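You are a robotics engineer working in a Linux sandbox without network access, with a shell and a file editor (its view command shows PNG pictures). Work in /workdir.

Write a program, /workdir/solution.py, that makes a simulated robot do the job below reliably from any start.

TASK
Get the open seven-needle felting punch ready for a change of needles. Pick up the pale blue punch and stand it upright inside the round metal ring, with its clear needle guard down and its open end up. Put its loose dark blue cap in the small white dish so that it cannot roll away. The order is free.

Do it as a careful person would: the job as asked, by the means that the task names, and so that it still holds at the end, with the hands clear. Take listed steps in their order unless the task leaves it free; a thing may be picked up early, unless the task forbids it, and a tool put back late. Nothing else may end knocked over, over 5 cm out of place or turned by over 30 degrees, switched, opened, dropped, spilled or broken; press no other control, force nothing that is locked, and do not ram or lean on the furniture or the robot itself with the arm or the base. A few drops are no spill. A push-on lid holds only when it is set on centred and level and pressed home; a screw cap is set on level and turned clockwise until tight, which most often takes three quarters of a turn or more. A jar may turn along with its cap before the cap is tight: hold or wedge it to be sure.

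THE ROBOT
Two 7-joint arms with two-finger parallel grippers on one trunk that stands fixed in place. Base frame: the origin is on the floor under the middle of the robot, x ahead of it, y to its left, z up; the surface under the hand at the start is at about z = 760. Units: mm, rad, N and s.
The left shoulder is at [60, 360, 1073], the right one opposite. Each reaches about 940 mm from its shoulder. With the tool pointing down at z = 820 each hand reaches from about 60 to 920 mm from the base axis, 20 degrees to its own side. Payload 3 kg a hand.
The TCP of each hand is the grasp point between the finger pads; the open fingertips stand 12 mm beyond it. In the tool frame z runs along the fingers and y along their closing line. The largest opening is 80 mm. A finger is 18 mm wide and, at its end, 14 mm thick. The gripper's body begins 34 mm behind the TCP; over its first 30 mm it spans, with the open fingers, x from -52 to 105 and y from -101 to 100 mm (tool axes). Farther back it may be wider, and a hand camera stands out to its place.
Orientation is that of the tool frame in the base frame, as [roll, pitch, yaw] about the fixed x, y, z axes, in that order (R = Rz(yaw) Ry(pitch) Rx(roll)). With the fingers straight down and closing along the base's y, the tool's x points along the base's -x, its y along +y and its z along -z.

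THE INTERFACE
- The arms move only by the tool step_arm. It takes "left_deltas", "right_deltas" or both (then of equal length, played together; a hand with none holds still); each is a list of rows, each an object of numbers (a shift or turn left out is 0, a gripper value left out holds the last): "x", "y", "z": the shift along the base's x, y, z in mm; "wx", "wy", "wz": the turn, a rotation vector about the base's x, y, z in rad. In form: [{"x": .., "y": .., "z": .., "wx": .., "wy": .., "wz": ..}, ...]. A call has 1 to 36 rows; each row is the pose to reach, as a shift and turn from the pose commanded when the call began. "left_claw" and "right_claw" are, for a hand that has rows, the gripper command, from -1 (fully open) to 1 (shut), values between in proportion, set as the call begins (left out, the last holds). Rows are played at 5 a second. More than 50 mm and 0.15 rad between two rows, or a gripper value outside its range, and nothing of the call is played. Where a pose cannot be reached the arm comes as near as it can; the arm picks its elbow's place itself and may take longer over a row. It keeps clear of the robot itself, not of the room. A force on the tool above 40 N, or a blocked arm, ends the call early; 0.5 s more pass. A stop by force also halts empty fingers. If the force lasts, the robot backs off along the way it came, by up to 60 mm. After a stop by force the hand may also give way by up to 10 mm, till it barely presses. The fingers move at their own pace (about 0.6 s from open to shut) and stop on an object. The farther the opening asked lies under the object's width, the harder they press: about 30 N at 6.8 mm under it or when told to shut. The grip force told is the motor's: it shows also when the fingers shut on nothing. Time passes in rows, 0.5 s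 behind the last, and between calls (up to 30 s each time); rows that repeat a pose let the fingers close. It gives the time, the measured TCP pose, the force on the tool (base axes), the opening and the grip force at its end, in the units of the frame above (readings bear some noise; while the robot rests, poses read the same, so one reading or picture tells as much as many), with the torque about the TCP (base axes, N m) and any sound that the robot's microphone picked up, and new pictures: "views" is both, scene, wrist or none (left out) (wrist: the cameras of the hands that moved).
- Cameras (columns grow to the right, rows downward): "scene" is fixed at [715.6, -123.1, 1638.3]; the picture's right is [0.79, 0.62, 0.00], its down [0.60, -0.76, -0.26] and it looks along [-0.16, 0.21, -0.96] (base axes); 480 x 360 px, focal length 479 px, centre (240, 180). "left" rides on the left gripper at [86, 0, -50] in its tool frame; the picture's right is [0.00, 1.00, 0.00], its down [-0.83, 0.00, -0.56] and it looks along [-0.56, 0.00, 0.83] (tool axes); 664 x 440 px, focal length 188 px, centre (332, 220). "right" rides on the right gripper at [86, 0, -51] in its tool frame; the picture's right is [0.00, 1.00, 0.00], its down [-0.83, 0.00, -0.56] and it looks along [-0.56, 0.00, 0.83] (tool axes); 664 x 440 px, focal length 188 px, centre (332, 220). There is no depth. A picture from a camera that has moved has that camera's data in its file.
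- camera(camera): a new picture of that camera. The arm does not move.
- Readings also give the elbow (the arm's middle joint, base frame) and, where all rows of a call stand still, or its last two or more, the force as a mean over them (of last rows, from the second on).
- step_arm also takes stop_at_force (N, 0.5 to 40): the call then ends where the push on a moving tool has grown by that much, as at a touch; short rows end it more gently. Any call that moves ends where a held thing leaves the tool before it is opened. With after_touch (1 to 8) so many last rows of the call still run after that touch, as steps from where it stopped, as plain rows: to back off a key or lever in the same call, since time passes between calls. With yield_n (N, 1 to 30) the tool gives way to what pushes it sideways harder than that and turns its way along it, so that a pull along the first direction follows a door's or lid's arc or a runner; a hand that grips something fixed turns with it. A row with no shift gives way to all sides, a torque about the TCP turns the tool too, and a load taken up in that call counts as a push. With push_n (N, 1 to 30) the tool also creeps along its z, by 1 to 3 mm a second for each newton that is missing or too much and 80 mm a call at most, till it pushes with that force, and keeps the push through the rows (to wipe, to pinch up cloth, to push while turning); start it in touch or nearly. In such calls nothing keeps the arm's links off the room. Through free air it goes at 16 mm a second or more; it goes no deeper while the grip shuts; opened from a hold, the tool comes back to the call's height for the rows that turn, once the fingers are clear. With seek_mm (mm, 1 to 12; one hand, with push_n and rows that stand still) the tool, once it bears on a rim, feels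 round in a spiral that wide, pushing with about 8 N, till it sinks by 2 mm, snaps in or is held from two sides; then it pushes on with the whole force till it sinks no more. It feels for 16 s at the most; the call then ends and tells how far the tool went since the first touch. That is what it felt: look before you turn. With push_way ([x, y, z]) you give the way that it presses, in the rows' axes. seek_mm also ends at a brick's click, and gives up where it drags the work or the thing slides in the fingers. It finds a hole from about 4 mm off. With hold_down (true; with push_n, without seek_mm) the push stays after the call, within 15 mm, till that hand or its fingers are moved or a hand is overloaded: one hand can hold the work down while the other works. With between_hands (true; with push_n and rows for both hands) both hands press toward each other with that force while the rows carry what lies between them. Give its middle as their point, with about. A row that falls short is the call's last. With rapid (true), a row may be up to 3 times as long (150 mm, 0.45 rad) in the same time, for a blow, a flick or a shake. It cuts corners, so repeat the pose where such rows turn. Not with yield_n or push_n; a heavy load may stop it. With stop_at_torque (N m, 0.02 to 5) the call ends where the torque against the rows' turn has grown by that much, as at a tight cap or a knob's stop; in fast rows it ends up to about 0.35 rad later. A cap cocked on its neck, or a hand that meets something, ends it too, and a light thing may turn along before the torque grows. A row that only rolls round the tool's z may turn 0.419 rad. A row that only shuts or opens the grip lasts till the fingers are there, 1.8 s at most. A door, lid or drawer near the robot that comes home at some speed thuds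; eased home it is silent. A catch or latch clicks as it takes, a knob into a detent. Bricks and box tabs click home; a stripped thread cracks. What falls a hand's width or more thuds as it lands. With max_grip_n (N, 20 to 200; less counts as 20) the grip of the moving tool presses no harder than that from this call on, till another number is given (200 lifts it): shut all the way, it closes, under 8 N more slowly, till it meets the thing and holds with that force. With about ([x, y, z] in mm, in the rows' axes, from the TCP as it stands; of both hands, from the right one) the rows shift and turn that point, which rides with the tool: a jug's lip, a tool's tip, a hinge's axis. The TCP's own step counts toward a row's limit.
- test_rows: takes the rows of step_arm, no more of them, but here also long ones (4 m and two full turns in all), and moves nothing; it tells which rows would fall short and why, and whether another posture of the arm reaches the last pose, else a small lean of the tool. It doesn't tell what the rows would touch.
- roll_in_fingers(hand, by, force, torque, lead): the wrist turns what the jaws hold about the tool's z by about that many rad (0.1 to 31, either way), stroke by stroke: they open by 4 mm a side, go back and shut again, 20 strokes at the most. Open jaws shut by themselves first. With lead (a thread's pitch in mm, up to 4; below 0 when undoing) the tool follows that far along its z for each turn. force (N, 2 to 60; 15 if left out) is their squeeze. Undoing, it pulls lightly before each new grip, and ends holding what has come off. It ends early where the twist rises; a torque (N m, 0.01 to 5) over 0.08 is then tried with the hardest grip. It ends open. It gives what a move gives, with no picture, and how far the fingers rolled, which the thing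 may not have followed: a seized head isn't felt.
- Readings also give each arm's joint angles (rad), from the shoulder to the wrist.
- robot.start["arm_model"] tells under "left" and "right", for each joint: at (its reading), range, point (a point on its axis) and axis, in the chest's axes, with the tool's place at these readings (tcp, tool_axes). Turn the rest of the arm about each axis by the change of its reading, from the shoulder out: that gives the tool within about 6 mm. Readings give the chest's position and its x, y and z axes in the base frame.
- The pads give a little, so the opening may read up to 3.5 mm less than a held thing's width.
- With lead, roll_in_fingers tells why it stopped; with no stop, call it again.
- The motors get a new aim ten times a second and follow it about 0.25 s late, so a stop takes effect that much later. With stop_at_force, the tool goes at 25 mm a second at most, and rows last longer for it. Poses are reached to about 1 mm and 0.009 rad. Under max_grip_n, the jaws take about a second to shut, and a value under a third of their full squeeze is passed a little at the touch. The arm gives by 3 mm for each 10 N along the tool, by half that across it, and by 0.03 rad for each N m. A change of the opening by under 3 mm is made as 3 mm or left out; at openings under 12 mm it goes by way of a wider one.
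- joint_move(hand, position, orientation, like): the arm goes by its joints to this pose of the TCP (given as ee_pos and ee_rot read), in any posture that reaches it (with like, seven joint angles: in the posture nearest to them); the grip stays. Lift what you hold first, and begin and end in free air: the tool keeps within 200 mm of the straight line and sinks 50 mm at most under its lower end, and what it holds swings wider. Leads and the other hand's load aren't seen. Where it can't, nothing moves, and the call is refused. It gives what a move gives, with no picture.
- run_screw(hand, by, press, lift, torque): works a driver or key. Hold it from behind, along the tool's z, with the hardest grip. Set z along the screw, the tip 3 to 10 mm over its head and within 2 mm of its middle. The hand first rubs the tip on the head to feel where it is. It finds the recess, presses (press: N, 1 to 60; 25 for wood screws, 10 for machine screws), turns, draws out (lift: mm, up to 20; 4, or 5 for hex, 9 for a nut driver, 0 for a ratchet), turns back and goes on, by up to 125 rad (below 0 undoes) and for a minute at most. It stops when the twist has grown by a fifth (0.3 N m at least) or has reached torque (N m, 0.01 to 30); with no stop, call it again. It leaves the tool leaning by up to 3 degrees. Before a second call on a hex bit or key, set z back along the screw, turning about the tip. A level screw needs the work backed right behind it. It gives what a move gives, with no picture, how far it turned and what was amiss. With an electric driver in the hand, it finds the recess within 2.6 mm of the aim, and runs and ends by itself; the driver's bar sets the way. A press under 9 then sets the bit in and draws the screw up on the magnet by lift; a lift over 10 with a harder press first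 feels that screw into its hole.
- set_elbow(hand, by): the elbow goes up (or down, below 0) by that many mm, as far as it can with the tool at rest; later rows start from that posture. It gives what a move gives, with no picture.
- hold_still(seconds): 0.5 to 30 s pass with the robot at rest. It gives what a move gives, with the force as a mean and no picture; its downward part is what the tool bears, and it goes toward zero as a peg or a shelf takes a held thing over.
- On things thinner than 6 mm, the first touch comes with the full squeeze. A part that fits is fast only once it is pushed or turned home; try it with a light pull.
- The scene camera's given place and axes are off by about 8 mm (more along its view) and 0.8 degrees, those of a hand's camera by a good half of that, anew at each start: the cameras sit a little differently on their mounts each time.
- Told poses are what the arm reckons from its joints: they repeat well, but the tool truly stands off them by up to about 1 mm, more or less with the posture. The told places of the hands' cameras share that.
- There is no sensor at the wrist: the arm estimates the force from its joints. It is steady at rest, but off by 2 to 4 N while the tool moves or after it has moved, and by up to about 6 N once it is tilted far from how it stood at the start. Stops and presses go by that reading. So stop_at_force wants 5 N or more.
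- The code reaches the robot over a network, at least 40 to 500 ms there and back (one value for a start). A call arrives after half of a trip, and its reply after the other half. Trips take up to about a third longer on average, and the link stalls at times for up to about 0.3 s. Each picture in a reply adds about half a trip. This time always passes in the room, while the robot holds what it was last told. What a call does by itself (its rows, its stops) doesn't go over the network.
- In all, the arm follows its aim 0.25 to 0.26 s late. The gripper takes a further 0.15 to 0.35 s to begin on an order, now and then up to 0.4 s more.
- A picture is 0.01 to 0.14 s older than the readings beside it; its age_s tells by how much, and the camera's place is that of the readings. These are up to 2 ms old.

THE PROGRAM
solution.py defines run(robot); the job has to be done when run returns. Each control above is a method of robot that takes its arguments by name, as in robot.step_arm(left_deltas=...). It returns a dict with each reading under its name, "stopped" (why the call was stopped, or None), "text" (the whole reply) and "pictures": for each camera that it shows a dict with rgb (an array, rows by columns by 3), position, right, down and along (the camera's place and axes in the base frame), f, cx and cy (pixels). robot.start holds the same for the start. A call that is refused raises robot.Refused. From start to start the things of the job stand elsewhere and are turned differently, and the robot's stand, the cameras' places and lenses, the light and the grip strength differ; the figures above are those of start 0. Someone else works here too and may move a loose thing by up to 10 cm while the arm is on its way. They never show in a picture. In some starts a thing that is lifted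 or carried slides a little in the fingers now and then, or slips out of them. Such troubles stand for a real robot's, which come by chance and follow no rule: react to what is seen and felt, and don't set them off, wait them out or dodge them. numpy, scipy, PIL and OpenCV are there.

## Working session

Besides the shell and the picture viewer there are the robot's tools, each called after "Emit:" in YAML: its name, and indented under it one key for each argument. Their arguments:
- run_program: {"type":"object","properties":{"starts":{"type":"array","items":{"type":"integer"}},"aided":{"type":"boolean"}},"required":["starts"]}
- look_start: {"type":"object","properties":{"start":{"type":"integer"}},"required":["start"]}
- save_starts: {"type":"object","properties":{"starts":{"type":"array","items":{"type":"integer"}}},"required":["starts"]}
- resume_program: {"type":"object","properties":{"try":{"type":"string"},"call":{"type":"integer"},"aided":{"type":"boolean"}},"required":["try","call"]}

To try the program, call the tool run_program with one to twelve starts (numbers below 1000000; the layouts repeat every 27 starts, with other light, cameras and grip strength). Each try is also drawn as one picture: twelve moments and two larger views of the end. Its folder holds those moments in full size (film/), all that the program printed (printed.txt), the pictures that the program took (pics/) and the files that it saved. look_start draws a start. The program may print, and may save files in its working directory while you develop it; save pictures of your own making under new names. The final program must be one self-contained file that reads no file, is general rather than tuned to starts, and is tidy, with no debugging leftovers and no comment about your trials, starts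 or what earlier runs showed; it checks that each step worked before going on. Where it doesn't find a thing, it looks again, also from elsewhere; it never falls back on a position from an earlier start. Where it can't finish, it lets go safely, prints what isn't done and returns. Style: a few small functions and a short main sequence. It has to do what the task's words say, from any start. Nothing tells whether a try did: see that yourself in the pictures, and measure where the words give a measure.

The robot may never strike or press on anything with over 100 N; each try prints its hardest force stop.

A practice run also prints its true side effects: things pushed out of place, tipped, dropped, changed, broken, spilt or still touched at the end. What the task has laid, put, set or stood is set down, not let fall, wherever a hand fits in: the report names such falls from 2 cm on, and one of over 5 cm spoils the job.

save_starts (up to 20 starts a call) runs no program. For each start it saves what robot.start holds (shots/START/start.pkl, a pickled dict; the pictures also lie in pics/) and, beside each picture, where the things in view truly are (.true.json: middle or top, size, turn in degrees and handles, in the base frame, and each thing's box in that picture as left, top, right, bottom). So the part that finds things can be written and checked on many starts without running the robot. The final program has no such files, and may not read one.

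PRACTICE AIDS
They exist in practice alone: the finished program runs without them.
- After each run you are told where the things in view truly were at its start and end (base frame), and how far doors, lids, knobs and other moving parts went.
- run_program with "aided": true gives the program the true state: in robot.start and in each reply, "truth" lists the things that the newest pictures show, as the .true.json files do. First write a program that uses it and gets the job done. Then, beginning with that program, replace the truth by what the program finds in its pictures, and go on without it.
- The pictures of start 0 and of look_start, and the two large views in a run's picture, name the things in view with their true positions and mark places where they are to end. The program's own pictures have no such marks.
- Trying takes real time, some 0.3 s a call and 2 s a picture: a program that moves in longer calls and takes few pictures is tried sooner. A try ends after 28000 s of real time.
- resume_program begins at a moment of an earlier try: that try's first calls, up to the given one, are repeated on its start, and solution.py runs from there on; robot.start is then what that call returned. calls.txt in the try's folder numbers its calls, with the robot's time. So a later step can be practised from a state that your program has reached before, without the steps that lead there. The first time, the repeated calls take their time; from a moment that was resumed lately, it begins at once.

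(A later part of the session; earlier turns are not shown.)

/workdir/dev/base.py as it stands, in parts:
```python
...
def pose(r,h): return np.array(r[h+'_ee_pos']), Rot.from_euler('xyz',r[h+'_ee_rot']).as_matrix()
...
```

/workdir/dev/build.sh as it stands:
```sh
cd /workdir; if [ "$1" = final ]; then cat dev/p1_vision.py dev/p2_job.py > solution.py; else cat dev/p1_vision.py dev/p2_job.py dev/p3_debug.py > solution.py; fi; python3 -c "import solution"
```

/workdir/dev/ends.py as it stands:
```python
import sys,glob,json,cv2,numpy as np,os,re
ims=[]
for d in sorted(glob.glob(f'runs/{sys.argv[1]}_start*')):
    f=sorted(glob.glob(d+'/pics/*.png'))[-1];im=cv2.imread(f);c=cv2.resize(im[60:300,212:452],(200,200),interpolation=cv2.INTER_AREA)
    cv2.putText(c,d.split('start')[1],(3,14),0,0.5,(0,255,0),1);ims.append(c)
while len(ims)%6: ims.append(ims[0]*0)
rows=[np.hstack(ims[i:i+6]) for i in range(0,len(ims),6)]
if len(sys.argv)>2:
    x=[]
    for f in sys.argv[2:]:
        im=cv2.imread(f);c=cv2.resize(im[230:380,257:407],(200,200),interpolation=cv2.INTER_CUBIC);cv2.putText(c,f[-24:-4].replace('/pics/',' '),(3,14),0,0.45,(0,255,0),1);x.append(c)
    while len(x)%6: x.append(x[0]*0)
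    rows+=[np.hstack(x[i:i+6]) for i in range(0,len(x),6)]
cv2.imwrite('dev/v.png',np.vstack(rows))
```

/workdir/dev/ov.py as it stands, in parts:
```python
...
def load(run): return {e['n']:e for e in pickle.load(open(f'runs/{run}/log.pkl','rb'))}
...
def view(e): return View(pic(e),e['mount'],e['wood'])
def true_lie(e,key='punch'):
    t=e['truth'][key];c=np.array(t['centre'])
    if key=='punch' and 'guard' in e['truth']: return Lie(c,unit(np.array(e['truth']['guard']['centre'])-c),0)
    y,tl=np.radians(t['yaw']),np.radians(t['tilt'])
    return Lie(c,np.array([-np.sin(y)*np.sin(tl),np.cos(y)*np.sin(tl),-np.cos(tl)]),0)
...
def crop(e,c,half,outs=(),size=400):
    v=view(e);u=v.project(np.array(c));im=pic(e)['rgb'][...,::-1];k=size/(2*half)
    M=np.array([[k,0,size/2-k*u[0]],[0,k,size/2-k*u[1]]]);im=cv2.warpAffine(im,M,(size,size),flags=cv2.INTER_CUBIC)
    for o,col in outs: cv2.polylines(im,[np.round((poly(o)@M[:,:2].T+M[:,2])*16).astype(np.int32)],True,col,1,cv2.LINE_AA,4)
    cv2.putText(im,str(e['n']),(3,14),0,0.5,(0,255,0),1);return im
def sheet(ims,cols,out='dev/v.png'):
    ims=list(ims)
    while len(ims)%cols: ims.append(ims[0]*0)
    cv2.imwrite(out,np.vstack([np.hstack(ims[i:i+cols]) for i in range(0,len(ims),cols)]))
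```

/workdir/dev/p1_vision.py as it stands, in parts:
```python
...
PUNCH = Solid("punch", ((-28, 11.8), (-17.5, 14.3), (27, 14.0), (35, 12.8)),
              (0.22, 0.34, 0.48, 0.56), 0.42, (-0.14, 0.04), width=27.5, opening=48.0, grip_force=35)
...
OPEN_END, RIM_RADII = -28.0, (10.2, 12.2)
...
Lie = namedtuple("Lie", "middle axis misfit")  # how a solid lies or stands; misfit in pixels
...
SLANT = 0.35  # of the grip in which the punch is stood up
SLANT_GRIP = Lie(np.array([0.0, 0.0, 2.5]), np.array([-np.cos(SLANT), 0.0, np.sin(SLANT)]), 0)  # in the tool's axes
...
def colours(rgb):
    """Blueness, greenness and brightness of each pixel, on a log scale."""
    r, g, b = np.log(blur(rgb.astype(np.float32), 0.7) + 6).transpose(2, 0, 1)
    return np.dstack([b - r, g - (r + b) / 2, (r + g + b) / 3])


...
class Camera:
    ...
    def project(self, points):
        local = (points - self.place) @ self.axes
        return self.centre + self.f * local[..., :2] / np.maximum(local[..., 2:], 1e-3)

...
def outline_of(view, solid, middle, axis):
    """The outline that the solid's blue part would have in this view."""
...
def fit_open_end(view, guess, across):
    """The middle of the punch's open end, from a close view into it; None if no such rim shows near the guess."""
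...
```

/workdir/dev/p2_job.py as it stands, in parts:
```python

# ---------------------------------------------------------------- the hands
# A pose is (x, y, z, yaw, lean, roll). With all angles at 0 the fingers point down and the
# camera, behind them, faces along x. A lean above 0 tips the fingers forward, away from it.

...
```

```bash
cd /workdir; cat > /tmp/g.py <<'E'
import sys,glob;sys.path.insert(0,'/workdir/dev')
from ov import *
def tool_axes(pose): return Rotation.from_euler("ZYX", pose[3:] * [1, -1, 1]).as_matrix() * [-1, 1, -1]
ims=[];ims2=[]
for run,n in (('010_start10',100),('011_start18',133),('011_start21',107),('012_start26',169),('012_start26',172),('014_start22',104)):
    e=load(run)[n];v=view(e);ax=tool_axes(e['pose']);g=Lie(e['pose'][:3]+ax@SLANT_GRIP.middle,ax@SLANT_GRIP.axis,0)
    o=fit_open_end(v,g,ax[:,1]);t=true_lie(e)
    print(run,'open end err in (axis,n,y)',(o-(t.middle+OPEN_END*t.axis))@np.c_[g.axis,ax@[np.sin(SLANT),0,np.cos(SLANT)],ax[:,1]],'mount',e['mount']*[1,1,1,100,100,100])
    ims.append(crop(e,t.middle+5*t.axis,55,[(outline_of(v,PUNCH,t.middle,t.axis),(0,255,0))],210))
    u=v.project(t.middle+5*t.axis);k=210/110;M=np.array([[k,0,105-k*u[0]],[0,k,105-k*u[1]]])
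    ims2.append(cv2.cvtColor(np.clip(cv2.warpAffine(v.colours[...,0],M,(210,210),flags=cv2.INTER_CUBIC)*250+50,0,255).astype(np.uint8),cv2.COLOR_GRAY2BGR))
sheet(ims+ims2,6)
E
python3 /tmp/g.py
```

```text
010_start10 open end err in (axis,n,y) [0.8 0.1 0.7] mount [ 5.2  1.3 -0.9 -0.3 -0.3 -0.1]
011_start18 open end err in (axis,n,y) [ 0.7 -0.5 -0.1] mount [-1.6 -0.6 -8.2 -0.5 -0.3  0.3]
011_start21 open end err in (axis,n,y) [1.1 0.6 0.1] mount [-1.6  0.3 11.4 -0.1 -0.  -0. ]
012_start26 open end err in (axis,n,y) [-1.   0.   0.2] mount [-0.3  4.4 -5.  -1.  -0.5  0.2]
012_start26 open end err in (axis,n,y) [2.2 0.9 0. ] mount [-0.3  4.4 -5.  -1.  -0.5  0.2]
014_start22 open end err in (axis,n,y) [ 0.8 -0.2 -0.6] mount [ 0.4 -4.1  4.3 -0.1  0.9 -0.3]
```

View /workdir/dev/v.png

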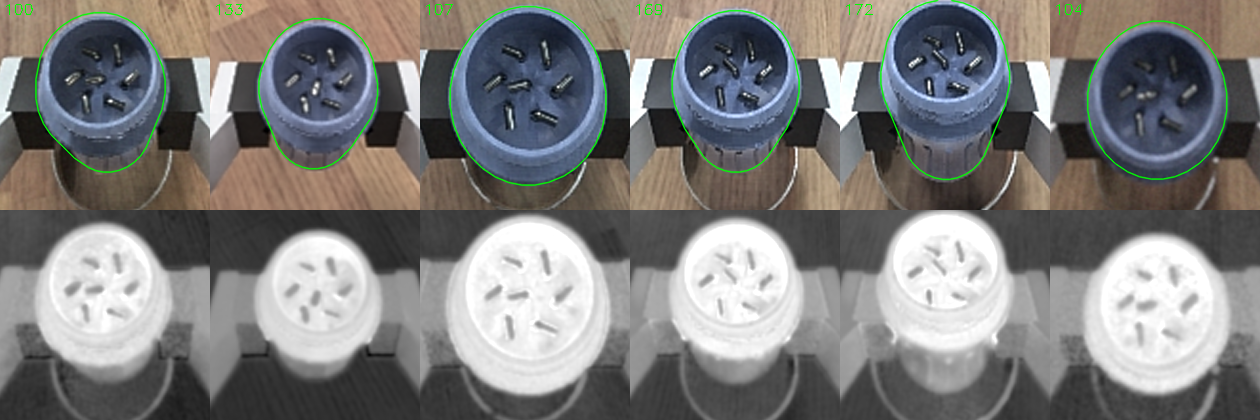

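```bash
cd /workdir; python3 - <<'E'
s=open('dev/solution_v15.py').read();i=s.index('\n\n# ---------------------------------------------------------------- the hands')
open('dev/p1_vision.py','w').write(s[:i]);open('dev/p2_job.py','w').write(s[i:])
E
sh dev/build.sh final; cmp solution.py dev/solution_v15.py && echo same
```

```text
same
```

Emit:
run_program:
  starts: [2049,2050,2051,51307,73121,90418,123456,250007,388213,471902,655360,812345]

```text
start 2049: the program ran to its end; ended at 252 s after 135 calls; force stops 0; side effects: none; picture: runs/017_start2049/film.png
truly, at the start (base frame, mm): seven-needle felting punch middle [794.0, 69.0, 786.0], turned 36.0 degrees; round felting mould top [596.0, 104.0, 759.0], turned 102.0 degrees; punch cap middle [739.0, -77.0, 775.0], turned -85.0 degrees; sorting dish middle [432.0, 107.0, 772.0], turned -97.0 degrees; round felting mould middle [596.0, 104.0, 769.0], turned 102.0 degrees; wooden holder handle middle [763.0, -49.0, 773.0], turned -90.0 degrees; yellow wool tuft middle [771.0, 480.0, 769.0]; lilac wool tuft middle [718.0, 550.0, 771.0]; clear needle guard middle [768.0, 105.0, 786.0], slid to -0.0 (shut 0.0, open 22.0); white foam block middle [777.0, -203.0, 770.0]; slim wooden needle holder middle [763.0, -30.0, 766.0], turned 89.0 degrees; guard lock collar middle [776.0, 95.0, 786.0], turned to -0.0 degrees (shut 0.0, open 60.0); wooden three-needle holder middle [795.0, -49.0, 773.0], turned -90.0 degrees; leather thumb guard middle [809.0, -87.0, 764.0]; folded pipe cleaner middle [872.0, -144.0, 809.0]; kitchen scale tare button middle [714.0, 635.0, 779.0], slid to -0.0 (shut 0.0, open 2.0)
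truly, at the end (base frame, mm): seven-needle felting punch middle [596.0, 106.0, 821.0], turned -25.0 degrees; round felting mould top [596.0, 104.0, 759.0], turned 102.0 degrees; punch cap middle [431.0, 105.0, 778.0], turned -90.0 degrees; sorting dish middle [432.0, 107.0, 772.0], turned -97.0 degrees; clear needle guard middle [596.0, 106.0, 776.0], slid to -0.0 (shut 0.0, open 22.0); round felting mould middle [596.0, 104.0, 769.0], turned 102.0 degrees
truly, parts that move: clear needle guard slides from 0 (shut) to 22 (open) mm: -0 at the start, -0 to 0.1 on the way, -0 at the end; guard lock collar turns from 0 (shut) to 60 (open) degrees: -0 at the start, -0 to -0 on the way, 0 at the end; kitchen scale tare button slides from 0 (shut) to 2 (open) mm: -0 at the start, -0 to -0 on the way, -0 at the end
Done: the cap is in the dish, the punch stands in the ring

start 2050: the program ran to its end; ended at 321 s after 152 calls; force stops 0; side effects: none; picture: runs/017_start2050/film.png
truly, at the start (base frame, mm): seven-needle felting punch middle [744.0, -31.0, 786.0], turned 36.0 degrees; round felting mould top [569.0, -90.0, 759.0], turned 20.0 degrees; punch cap middle [689.0, -176.0, 775.0], turned -85.0 degrees; sorting dish middle [423.0, -38.0, 772.0], turned 108.0 degrees; yellow wool tuft middle [721.0, 380.0, 769.0]; lilac wool tuft middle [667.0, 450.0, 771.0]; clear needle guard middle [718.0, 5.0, 786.0], slid to -0.0 (shut 0.0, open 22.0); round felting mould middle [569.0, -90.0, 769.0], turned 20.0 degrees; guard lock collar middle [726.0, -5.0, 786.0], turned to -0.0 degrees (shut 0.0, open 60.0); brown wool tuft middle [791.0, 417.0, 771.0]; white foam block middle [727.0, -302.0, 770.0]; wooden holder handle middle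 [713.0, -149.0, 773.0], turned -90.0 degrees; slim wooden needle holder middle [713.0, -130.0, 766.0], turned 89.0 degrees; wooden three-needle holder middle [745.0, -149.0, 773.0], turned -90.0 degrees; leather thumb guard middle [759.0, -186.0, 764.0]; folded pipe cleaner middle [822.0, -244.0, 809.0]
truly, at the end (base frame, mm): seven-needle felting punch middle [571.0, -92.0, 821.0], turned -32.0 degrees; round felting mould top [569.0, -90.0, 759.0], turned 20.0 degrees; punch cap middle [422.0, -37.0, 778.0], turned -90.0 degrees; sorting dish middle [423.0, -38.0, 772.0], turned 108.0 degrees; lilac wool tuft middle [667.0, 450.0, 771.0]; clear needle guard middle [571.0, -92.0, 776.0], slid to -0.0 (shut 0.0, open 22.0); yellow wool tuft middle [721.0, 380.0, 769.0]; white foam block middle [727.0, -302.0, 770.0]; round felting mould middle [569.0, -90.0, 769.0], turned 20.0 degrees; kitchen scale tare button middle [664.0, 535.0, 779.0], slid to -0.0 (shut 0.0, open 2.0); wooden holder handle middle [713.0, -149.0, 773.0], turned -90.0 degrees; slim wooden needle holder middle [713.0, -130.0, 766.0], turned 89.0 degrees
truly, parts that move: clear needle guard slides from 0 (shut) to 22 (open) mm: -0 at the start, -0 to -0 on the way, -0 at the end; guard lock collar turns from 0 (shut) to 60 (open) degrees: -0 at the start, -0 to -0 on the way, 0 at the end; kitchen scale tare button slides from 0 (shut) to 2 (open) mm: -0 at the start, -0 to -0 on the way, -0 at the end
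Done: the cap is in the dish, the punch stands in the ring

start 2051: the program ran to its end; ended at 249 s after 142 calls; force stops 0; side effects: none; picture: runs/017_start2051/film.png
truly, at the start (base frame, mm): seven-needle felting punch middle [844.0, 19.0, 786.0], turned 36.0 degrees; round felting mould top [640.0, 310.0, 759.0], turned 141.0 degrees; punch cap middle [789.0, -126.0, 775.0], turned -85.0 degrees; sorting dish middle [552.0, -107.0, 772.0], turned -32.0 degrees; round felting mould middle [640.0, 310.0, 769.0], turned 141.0 degrees; wooden holder handle middle [813.0, -99.0, 773.0], turned -90.0 degrees; white foam block middle [827.0, -252.0, 770.0]; slim wooden needle holder middle [813.0, -80.0, 766.0], turned 89.0 degrees; wooden three-needle holder middle [845.0, -99.0, 773.0], turned -90.0 degrees; leather thumb guard middle [859.0, -136.0, 764.0]; clear needle guard middle [818.0, 55.0, 786.0], slid to -0.0 (shut 0.0, open 22.0); guard lock collar middle [826.0, 45.0, 786.0], turned to -0.0 degrees (shut 0.0, open 60.0); yellow wool tuft middle [821.0, 430.0, 769.0]; leather finger guard middle [888.0, -132.0, 766.0]; folded pipe cleaner middle [922.0, -194.0, 809.0]; lilac wool tuft middle [767.0, 500.0, 771.0]
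truly, at the end (base frame, mm): seven-needle felting punch middle [639.0, 310.0, 821.0], turned -6.0 degrees; round felting mould top [640.0, 310.0, 759.0], turned 141.0 degrees; punch cap middle [550.0, -107.0, 778.0], turned -90.0 degrees; sorting dish middle [552.0, -107.0, 772.0], turned -32.0 degrees; guard lock collar middle [639.0, 310.0, 789.0], turned to 0.0 degrees (shut 0.0, open 60.0); clear needle guard middle [639.0, 310.0, 776.0], slid to -0.0 (shut 0.0, open 22.0); round felting mould middle [640.0, 310.0, 769.0], turned 141.0 degrees
truly, parts that move: clear needle guard slides from 0 (shut) to 22 (open) mm: -0 at the start, -0 to -0 on the way, -0 at the end; guard lock collar turns from 0 (shut) to 60 (open) degrees: -0 at the start, -0 to -0 on the way, 0 at the end; kitchen scale tare button slides from 0 (shut) to 2 (open) mm: -0 at the start, -0 to -0 on the way, -0 at the end
Done: the cap is in the dish, the punch stands in the ring

start 51307: the program ran to its end; ended at 290 s after 144 calls; force stops 0; side effects: none; picture: runs/017_start51307/film.png
truly, at the start (base frame, mm): seven-needle felting punch middle [794.0, -31.0, 786.0], turned 36.0 degrees; round felting mould top [671.0, -77.0, 759.0], turned -57.0 degrees; punch cap middle [739.0, -177.0, 775.0], turned -85.0 degrees; sorting dish middle [481.0, -410.0, 772.0], turned -126.0 degrees; white foam block middle [777.0, -303.0, 770.0]; kitchen scale tare button middle [714.0, 535.0, 779.0], slid to -0.0 (shut 0.0, open 2.0); lilac wool tuft middle [717.0, 450.0, 771.0]; wooden holder handle middle [763.0, -149.0, 773.0], turned -90.0 degrees; leaf-printed paper sheet middle [846.0, -333.0, 761.0], its own corners [[698.0, -197.0, 761.0], [671.0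, -431.0, 761.0], [994.0, -469.0, 761.0], [1021.0, -235.0, 761.0]], 100% lying open; tea-stained paper sheet middle [846.0, -332.0, 760.0], its own corners [[697.0, -198.0, 760.0], [672.0, -431.0, 760.0], [996.0, -466.0, 760.0], [1020.0, -232.0, 760.0]], 100% lying open; folded pipe cleaner middle [872.0, -244.0, 809.0]; round felting mould middle [671.0, -77.0, 769.0], turned -57.0 degrees; leather thumb guard middle [809.0, -187.0, 764.0]; slim wooden needle holder middle [763.0, -130.0, 766.0], turned 89.0 degrees; red wool scrap middle [870.0, -263.0, 786.0]; wooden three-needle holder middle [795.0, -149.0, 773.0], turned -90.0 degrees
truly, at the end (base frame, mm): seven-needle felting punch middle [671.0, -79.0, 821.0], turned -45.0 degrees; round felting mould top [671.0, -77.0, 759.0], turned -57.0 degrees; punch cap middle [479.0, -410.0, 778.0], turned -90.0 degrees; sorting dish middle [481.0, -410.0, 772.0], turned -126.0 degrees; lilac wool tuft middle [717.0, 450.0, 771.0]; yellow wool tuft middle [771.0, 380.0, 769.0]; white foam block middle [777.0, -303.0, 770.0]; kitchen scale tare button middle [714.0, 535.0, 779.0], slid to -0.0 (shut 0.0, open 2.0); round felting mould middle [671.0, -77.0, 769.0], turned -57.0 degrees
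truly, parts that move: kitchen scale tare button slides from 0 (shut) to 2 (open) mm: -0 at the start, -0 to -0 on the way, -0 at the end; clear needle guard slides from 0 (shut) to 22 (open) mm: -0 at the start, -0 to 1.8 on the way, -0 at the end; guard lock collar turns from 0 (shut) to 60 (open) degrees: -0 at the start, -0 to -0 on the way, 0 at the end
Done: the cap is in the dish, the punch stands in the ring

start 73121: the program ran to its end; ended at 275 s after 136 calls; force stops 0; side effects: none; picture: runs/017_start73121/film.png
truly, at the start (base frame, mm): seven-needle felting punch middle [794.0, 19.0, 786.0], turned 36.0 degrees; round felting mould top [673.0, 233.0, 759.0], turned 15.0 degrees; punch cap middle [739.0, -126.0, 775.0], turned -85.0 degrees; sorting dish middle [439.0, -201.0, 772.0], turned 161.0 degrees; round felting mould middle [673.0, 233.0, 769.0], turned 15.0 degrees; white foam block middle [777.0, -252.0, 770.0]; wooden holder handle middle [763.0, -99.0, 773.0], turned -90.0 degrees; slim wooden needle holder middle [763.0, -80.0, 766.0], turned 89.0 degrees; wooden three-needle holder middle [795.0, -99.0, 773.0], turned -90.0 degrees; leather thumb guard middle [809.0, -136.0, 764.0]; folded pipe cleaner middle [872.0, -194.0, 809.0]; yellow wool tuft middle [771.0, 430.0, 769.0]; red wool scrap middle [870.0, -213.0, 786.0]; leather finger guard middle [838.0, -132.0, 766.0]; leaf-printed paper sheet middle [846.0, -283.0, 761.0], its own corners [[698.0, -147.0, 761.0], [671.0, -381.0, 761.0], [994.0, -418.0, 761.0], [1021.0, -185.0, 761.0]], 100% lying open; tea-stained paper sheet middle [846.0, -281.0, 760.0], its own corners [[697.0, -147.0, 760.0], [672.0, -381.0, 760.0], [996.0, -415.0, 760.0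], [1020.0, -182.0, 760.0]], 100% lying open
truly, at the end (base frame, mm): seven-needle felting punch middle [674.0, 235.0, 821.0], turned 17.0 degrees; round felting mould top [673.0, 233.0, 759.0], turned 15.0 degrees; punch cap middle [437.0, -202.0, 778.0], turned -90.0 degrees; sorting dish middle [439.0, -201.0, 772.0], turned 161.0 degrees; clear needle guard middle [674.0, 235.0, 776.0], slid to -0.0 (shut 0.0, open 22.0); round felting mould middle [673.0, 233.0, 769.0], turned 15.0 degrees; lilac wool tuft middle [717.0, 500.0, 771.0]; white foam block middle [777.0, -252.0, 770.0]; yellow wool tuft middle [771.0, 430.0, 769.0]
truly, parts that move: clear needle guard slides from 0 (shut) to 22 (open) mm: -0 at the start, -0 to 0.4 on the way, -0 at the end; guard lock collar turns from 0 (shut) to 60 (open) degrees: -0 at the start, -0 to -0 on the way, 0 at the end; kitchen scale tare button slides from 0 (shut) to 2 (open) mm: -0 at the start, -0 to -0 on the way, -0 at the end
Done: the cap is in the dish, the punch stands in the ring

start 90418: the program ran to its end; ended at 254 s after 136 calls; force stops 0; side effects: none; picture: runs/017_start90418/film.png
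truly, at the start (base frame, mm): seven-needle felting punch middle [794.0, 19.0, 786.0], turned 36.0 degrees; round felting mould top [591.0, 350.0, 759.0], turned -132.0 degrees; punch cap middle [739.0, -126.0, 775.0], turned -85.0 degrees; sorting dish middle [441.0, -156.0, 772.0], turned 177.0 degrees; round felting mould middle [591.0, 350.0, 769.0], turned -132.0 degrees; wooden holder handle middle [763.0, -99.0, 773.0], turned -90.0 degrees; white foam block middle [777.0, -252.0, 770.0]; slim wooden needle holder middle [763.0, -80.0, 766.0], turned 89.0 degrees; wooden three-needle holder middle [795.0, -99.0, 773.0], turned -90.0 degrees; leather thumb guard middle [809.0, -136.0, 764.0]; folded pipe cleaner middle [872.0, -194.0, 809.0]; leather finger guard middle [838.0, -132.0, 766.0]; red wool scrap middle [870.0, -213.0, 786.0]; pink wool curl middle [882.0, -227.0, 789.0]; painted bowl middle [881.0, -199.0, 784.0], turned -90.0 degrees; leaf-printed paper sheet middle [846.0, -283.0, 761.0], its own corners [[698.0, -147.0, 761.0], [671.0, -381.0, 761.0], [994.0, -418.0, 761.0], [1021.0, -185.0, 761.0]], 100% lying open
truly, at the end (base frame, mm): seven-needle felting punch middle [591.0, 351.0, 821.0], turned -7.0 degrees; round felting mould top [591.0, 350.0, 759.0], turned -132.0 degrees; punch cap middle [441.0, -154.0, 779.0], turned -89.0 degrees; sorting dish middle [441.0, -156.0, 772.0], turned 177.0 degrees; guard lock collar middle [591.0, 352.0, 789.0], turned to 0.0 degrees (shut 0.0, open 60.0); clear needle guard middle [591.0, 351.0, 776.0], slid to -0.0 (shut 0.0, open 22.0); round felting mould middle [591.0, 350.0, 769.0], turned -132.0 degrees; lilac wool tuft middle [717.0, 500.0, 771.0]; white foam block middle [777.0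, -252.0, 770.0]; yellow wool tuft middle [771.0, 430.0, 769.0]
truly, parts that move: clear needle guard slides from 0 (shut) to 22 (open) mm: -0 at the start, -0 to -0 on the way, -0 at the end; guard lock collar turns from 0 (shut) to 60 (open) degrees: -0 at the start, -0 to -0 on the way, 0 at the end; kitchen scale tare button slides from 0 (shut) to 2 (open) mm: -0 at the start, -0 to -0 on the way, -0 at the end
Done: the cap is in the dish, the punch stands in the ring

start 123456: the program ran to its end; ended at 259 s after 136 calls; force stops 0; side effects: none; picture: runs/017_start123456/film.png
truly, at the start (base frame, mm): seven-needle felting punch middle [794.0, 19.0, 786.0], turned 36.0 degrees; round felting mould top [474.0, 150.0, 759.0], turned -19.0 degrees; punch cap middle [739.0, -126.0, 775.0], turned -85.0 degrees; sorting dish middle [549.0, -327.0, 772.0], turned 153.0 degrees; round felting mould middle [474.0, 150.0, 769.0], turned -19.0 degrees; white foam block middle [777.0, -252.0, 770.0]; clear needle guard middle [768.0, 55.0, 786.0], slid to -0.0 (shut 0.0, open 22.0); guard lock collar middle [776.0, 45.0, 786.0], turned to -0.0 degrees (shut 0.0, open 60.0); wooden holder handle middle [763.0, -99.0, 773.0], turned -90.0 degrees; leaf-printed paper sheet middle [846.0, -283.0, 761.0], its own corners [[698.0, -147.0, 761.0], [671.0, -381.0, 761.0], [994.0, -418.0, 761.0], [1021.0, -185.0, 761.0]], 100% lying open; tea-stained paper sheet middle [846.0, -281.0, 760.0], its own corners [[697.0, -147.0, 760.0], [672.0, -381.0, 760.0], [996.0, -415.0, 760.0], [1020.0, -182.0, 760.0]], 100% lying open; folded pipe cleaner middle [872.0, -194.0, 809.0]; slim wooden needle holder middle [763.0, -80.0, 766.0], turned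 89.0 degrees; leather thumb guard middle [809.0, -136.0, 764.0]; red wool scrap middle [870.0, -213.0, 786.0]; yellow wool tuft middle [771.0, 430.0, 769.0]
truly, at the end (base frame, mm): seven-needle felting punch middle [474.0, 151.0, 821.0], turned -74.0 degrees; round felting mould top [474.0, 150.0, 759.0], turned -19.0 degrees; punch cap middle [548.0, -327.0, 778.0], turned -89.0 degrees; sorting dish middle [549.0, -327.0, 772.0], turned 153.0 degrees; guard lock collar middle [474.0, 151.0, 789.0], turned to 0.0 degrees (shut 0.0, open 60.0); clear needle guard middle [474.0, 151.0, 776.0], slid to -0.0 (shut 0.0, open 22.0); round felting mould middle [474.0, 150.0, 769.0], turned -19.0 degrees; lilac wool tuft middle [717.0, 500.0, 771.0]; white foam block middle [777.0, -252.0, 770.0]; yellow wool tuft middle [771.0, 430.0, 769.0]
truly, parts that move: clear needle guard slides from 0 (shut) to 22 (open) mm: -0 at the start, -0 to 0.6 on the way, -0 at the end; guard lock collar turns from 0 (shut) to 60 (open) degrees: -0 at the start, -0 to -0 on the way, 0 at the end; kitchen scale tare button slides from 0 (shut) to 2 (open) mm: -0 at the start, -0 to -0 on the way, -0 at the end
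Done: the cap is in the dish, the punch stands in the ring

start 250007: the program ran to its end; ended at 272 s after 136 calls; force stops 0; side effects: none; picture: runs/017_start250007/film.png
truly, at the start (base frame, mm): seven-needle felting punch middle [794.0, 19.0, 786.0], turned 36.0 degrees; round felting mould top [558.0, 158.0, 759.0], turned -17.0 degrees; punch cap middle [739.0, -126.0, 775.0], turned -85.0 degrees; sorting dish middle [482.0, -35.0, 772.0], turned -98.0 degrees; round felting mould middle [558.0, 158.0, 769.0], turned -17.0 degrees; white foam block middle [777.0, -252.0, 770.0]; wooden holder handle middle [763.0, -99.0, 773.0], turned -90.0 degrees; clear needle guard middle [768.0, 55.0, 786.0], slid to -0.0 (shut 0.0, open 22.0); guard lock collar middle [776.0, 45.0, 786.0], turned to -0.0 degrees (shut 0.0, open 60.0); slim wooden needle holder middle [763.0, -80.0, 766.0], turned 89.0 degrees
truly, at the end (base frame, mm): seven-needle felting punch middle [558.0, 158.0, 821.0], turned 1.0 degrees; round felting mould top [558.0, 158.0, 759.0], turned -17.0 degrees; punch cap middle [480.0, -35.0, 778.0], turned -90.0 degrees; sorting dish middle [482.0, -35.0, 772.0], turned -98.0 degrees; clear needle guard middle [558.0, 158.0, 776.0], slid to -0.0 (shut 0.0, open 22.0); round felting mould middle [558.0, 158.0, 769.0], turned -17.0 degrees; lilac wool tuft middle [717.0, 500.0, 771.0]; white foam block middle [777.0, -252.0, 770.0]; yellow wool tuft middle [771.0, 430.0, 769.0]
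truly, parts that move: clear needle guard slides from 0 (shut) to 22 (open) mm: -0 at the start, -0 to 0.1 on the way, -0 at the end; guard lock collar turns from 0 (shut) to 60 (open) degrees: -0 at the start, -0 to -0 on the way, 0 at the end; kitchen scale tare button slides from 0 (shut) to 2 (open) mm: -0 at the start, -0 to -0 on the way, -0 at the end
Done: the cap is in the dish, the punch stands in the ring

start 388213: the program ran to its end; ended at 271 s after 138 calls; force stops 0; side effects: none; picture: runs/017_start388213/film.png
truly, at the start (base frame, mm): seven-needle felting punch middle [794.0, -31.0, 786.0], turned 36.0 degrees; round felting mould top [671.0, -77.0, 759.0], turned -57.0 degrees; punch cap middle [739.0, -176.0, 775.0], turned -85.0 degrees; sorting dish middle [481.0, -410.0, 772.0], turned -125.0 degrees; clear needle guard middle [768.0, 5.0, 786.0], slid to -0.0 (shut 0.0, open 22.0); round felting mould middle [671.0, -77.0, 769.0], turned -57.0 degrees; guard lock collar middle [776.0, -5.0, 786.0], turned to -0.0 degrees (shut 0.0, open 60.0); slim wooden needle holder middle [763.0, -130.0, 766.0], turned 89.0 degrees; felting pad middle [833.0, -34.0, 766.0]; wooden holder handle middle [763.0, -149.0, 773.0], turned -90.0 degrees; square shade card middle [874.0, 12.0, 772.0], its own corners [[811.0, 14.0, 772.0], [876.0, -50.0, 772.0], [936.0, 10.0, 772.0], [871.0, 75.0, 772.0]], 100% lying open; wooden three-needle holder middle [795.0, -149.0, 773.0], turned -90.0 degrees; leather thumb guard middle [809.0, -186.0, 764.0]; leather finger guard middle [838.0, -182.0, 766.0]; painted needle pot middle [893.0, -146.0, 788.0], turned -70.0 degrees; white foam block middle [777.0, -302.0, 770.0]
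truly, at the end (base frame, mm): seven-needle felting punch middle [670.0, -74.0, 821.0], turned -17.0 degrees; round felting mould top [671.0, -77.0, 759.0], turned -57.0 degrees; punch cap middle [479.0, -411.0, 778.0], turned -90.0 degrees; sorting dish middle [481.0, -410.0, 772.0], turned -125.0 degrees; lilac wool tuft middle [717.0, 450.0, 771.0]; yellow wool tuft middle [771.0, 380.0, 769.0]; white foam block middle [777.0, -302.0, 770.0]; kitchen scale tare button middle [714.0, 535.0, 779.0], slid to -0.0 (shut 0.0, open 2.0); round felting mould middle [671.0, -77.0, 769.0], turned -57.0 degrees
truly, parts that move: clear needle guard slides from 0 (shut) to 22 (open) mm: -0 at the start, -0 to -0 on the way, -0 at the end; guard lock collar turns from 0 (shut) to 60 (open) degrees: -0 at the start, -0 to -0 on the way, 0 at the end; kitchen scale tare button slides from 0 (shut) to 2 (open) mm: -0 at the start, -0 to -0 on the way, -0 at the end
Done: the cap is in the dish, the punch stands in the ring

start 471902: the program ran to its end; ended at 318 s after 136 calls; force stops 0; side effects: none; picture: runs/017_start471902/film.png
truly, at the start (base frame, mm): seven-needle felting punch middle [794.0, 19.0, 786.0], turned 36.0 degrees; round felting mould top [781.0, 257.0, 759.0], turned 168.0 degrees; punch cap middle [739.0, -126.0, 775.0], turned -85.0 degrees; sorting dish middle [613.0, 56.0, 772.0], turned 2.0 degrees; wooden holder handle middle [763.0, -99.0, 773.0], turned -90.0 degrees; slim wooden needle holder middle [763.0, -80.0, 766.0], turned 89.0 degrees; white foam block middle [777.0, -252.0, 770.0]; wooden three-needle holder middle [795.0, -99.0, 773.0], turned -90.0 degrees; leather thumb guard middle [809.0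, -136.0, 764.0]; lilac wool tuft middle [717.0, 500.0, 771.0]; folded pipe cleaner middle [872.0, -194.0, 809.0]; leather finger guard middle [838.0, -132.0, 766.0]; round felting mould middle [781.0, 257.0, 769.0], turned 168.0 degrees; guard lock collar middle [776.0, 45.0, 786.0], turned to -0.0 degrees (shut 0.0, open 60.0); yellow wool tuft middle [771.0, 430.0, 769.0]; clear needle guard middle [768.0, 55.0, 786.0], slid to -0.0 (shut 0.0, open 22.0)
truly, at the end (base frame, mm): seven-needle felting punch middle [780.0, 255.0, 821.0], turned 8.0 degrees; round felting mould top [781.0, 257.0, 759.0], turned 168.0 degrees; punch cap middle [612.0, 56.0, 778.0], turned -90.0 degrees; sorting dish middle [613.0, 56.0, 772.0], turned 2.0 degrees; lilac wool tuft middle [717.0, 500.0, 771.0]; clear needle guard middle [780.0, 255.0, 776.0], slid to -0.0 (shut 0.0, open 22.0); white foam block middle [777.0, -252.0, 770.0]; yellow wool tuft middle [771.0, 430.0, 769.0]; round felting mould middle [781.0, 257.0, 769.0], turned 168.0 degrees
truly, parts that move: guard lock collar turns from 0 (shut) to 60 (open) degrees: -0 at the start, -0 to -0 on the way, 0 at the end; clear needle guard slides from 0 (shut) to 22 (open) mm: -0 at the start, -0 to -0 on the way, -0 at the end; kitchen scale tare button slides from 0 (shut) to 2 (open) mm: -0 at the start, -0 to -0 on the way, -0 at the end
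Done: the cap is in the dish, the punch stands in the ring

start 655360: the program ran to its end; ended at 310 s after 162 calls; force stops 0; side effects: none; picture: runs/017_start655360/film.png
truly, at the start (base frame, mm): seven-needle felting punch middle [794.0, -31.0, 786.0], turned 36.0 degrees; round felting mould top [678.0, -36.0, 759.0], turned -128.0 degrees; punch cap middle [739.0, -177.0, 775.0], turned -85.0 degrees; sorting dish middle [466.0, -188.0, 772.0], turned -123.0 degrees; white foam block middle [777.0, -303.0, 770.0]; round felting mould middle [678.0, -36.0, 769.0], turned -128.0 degrees; wooden holder handle middle [763.0, -149.0, 773.0], turned -90.0 degrees; clear needle guard middle [768.0, 5.0, 786.0], slid to -0.0 (shut 0.0, open 22.0); slim wooden needle holder middle [763.0, -130.0, 766.0], turned 89.0 degrees; guard lock collar middle [776.0, -5.0, 786.0], turned to -0.0 degrees (shut 0.0, open 60.0); yellow wool tuft middle [771.0, 380.0, 769.0]; wooden three-needle holder middle [795.0, -149.0, 773.0], turned -90.0 degrees; lilac wool tuft middle [717.0, 450.0, 771.0]; leather thumb guard middle [809.0, -187.0, 764.0]
truly, at the end (base frame, mm): seven-needle felting punch middle [679.0, -32.0, 821.0], turned -16.0 degrees; round felting mould top [678.0, -36.0, 759.0], turned -128.0 degrees; punch cap middle [464.0, -188.0, 779.0], turned -90.0 degrees; sorting dish middle [466.0, -188.0, 772.0], turned -123.0 degrees; lilac wool tuft middle [717.0, 450.0, 771.0]; yellow wool tuft middle [771.0, 380.0, 769.0]; white foam block middle [777.0, -303.0, 770.0]; kitchen scale tare button middle [714.0, 535.0, 779.0], slid to -0.0 (shut 0.0, open 2.0)
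truly, parts that move: clear needle guard slides from 0 (shut) to 22 (open) mm: -0 at the start, -0 to -0 on the way, -0 at the end; guard lock collar turns from 0 (shut) to 60 (open) degrees: -0 at the start, -0 to -0 on the way, 0 at the end; kitchen scale tare button slides from 0 (shut) to 2 (open) mm: -0 at the start, -0 to -0 on the way, -0 at the end
Done: the cap is in the dish, the punch stands in the ring

start 812345: the program ran to its end; ended at 286 s after 136 calls; force stops 0; side effects: none; picture: runs/017_start812345/film.png
truly, at the start (base frame, mm): seven-needle felting punch middle [794.0, 19.0, 786.0], turned 36.0 degrees; round felting mould top [781.0, 257.0, 759.0], turned 168.0 degrees; punch cap middle [739.0, -127.0, 775.0], turned -85.0 degrees; sorting dish middle [613.0, 56.0, 772.0], turned 2.0 degrees; white foam block middle [777.0, -253.0, 770.0]; wooden holder handle middle [763.0, -99.0, 773.0], turned -90.0 degrees; slim wooden needle holder middle [763.0, -80.0, 766.0], turned 89.0 degrees; wooden three-needle holder middle [795.0, -99.0, 773.0], turned -90.0 degrees; leather thumb guard middle [809.0, -137.0, 764.0]; folded pipe cleaner middle [872.0, -194.0, 809.0]; red wool scrap middle [870.0, -213.0, 786.0]; leaf-printed paper sheet middle [846.0, -283.0, 761.0], its own corners [[698.0, -147.0, 761.0], [671.0, -381.0, 761.0], [994.0, -419.0, 761.0], [1021.0, -185.0, 761.0]], 100% lying open; tea-stained paper sheet middle [846.0, -282.0, 760.0], its own corners [[697.0, -148.0, 760.0], [672.0, -381.0, 760.0], [996.0, -416.0, 760.0], [1020.0, -182.0, 760.0]], 100% lying open; leather finger guard middle [838.0, -132.0, 766.0]; round felting mould middle [781.0, 257.0, 769.0], turned 168.0 degrees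; painted bowl middle [881.0, -200.0, 784.0], turned -90.0 degrees
truly, at the end (base frame, mm): seven-needle felting punch middle [782.0, 253.0, 821.0], turned 7.0 degrees; round felting mould top [781.0, 257.0, 759.0], turned 168.0 degrees; punch cap middle [611.0, 56.0, 778.0], turned -90.0 degrees; sorting dish middle [613.0, 56.0, 772.0], turned 2.0 degrees; lilac wool tuft middle [718.0, 500.0, 771.0]; clear needle guard middle [782.0, 253.0, 776.0], slid to -0.0 (shut 0.0, open 22.0); white foam block middle [777.0, -253.0, 770.0]; yellow wool tuft middle [771.0, 430.0, 769.0]; round felting mould middle [781.0, 257.0, 769.0], turned 168.0 degrees
truly, parts that move: clear needle guard slides from 0 (shut) to 22 (open) mm: -0 at the start, -0 to 0.4 on the way, -0 at the end; guard lock collar turns from 0 (shut) to 60 (open) degrees: -0 at the start, -0 to -0 on the way, 0 at the end; kitchen scale tare button slides from 0 (shut) to 2 (open) mm: -0 at the start, -0 to -0 on the way, -0 at the end
Done: the cap is in the dish, the punch stands in the ring
```

```bash
cd /workdir; python3 dev/ends.py 017; cmp solution.py runs/017_start812345/solution.py && echo "solution.py is the tested file"; grep -nE "open\(|pickle|truth|FAULT|print\(" solution.py; cat runs/01[567]_start*/printed.txt | sort | uniq -c
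```

```text
solution.py is the tested file
922:            print("Setback:", setback)
937:    print("Not done: " + "; ".join(undone) if undone else "Done: the cap is in the dish, the punch stands in the ring")
     36 Done: the cap is in the dish, the punch stands in the ring
      3 Setback: the punch has slid askew in the fingers
```

View /workdir/dev/v.png

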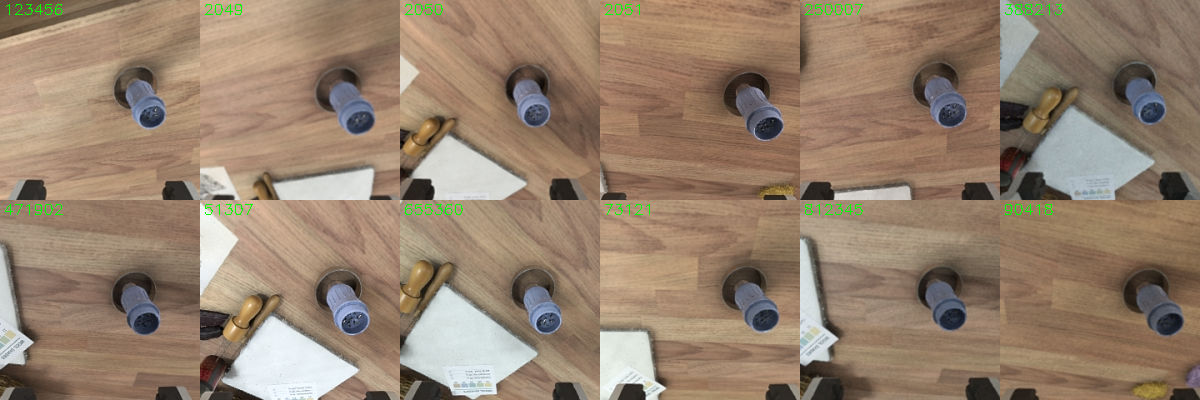

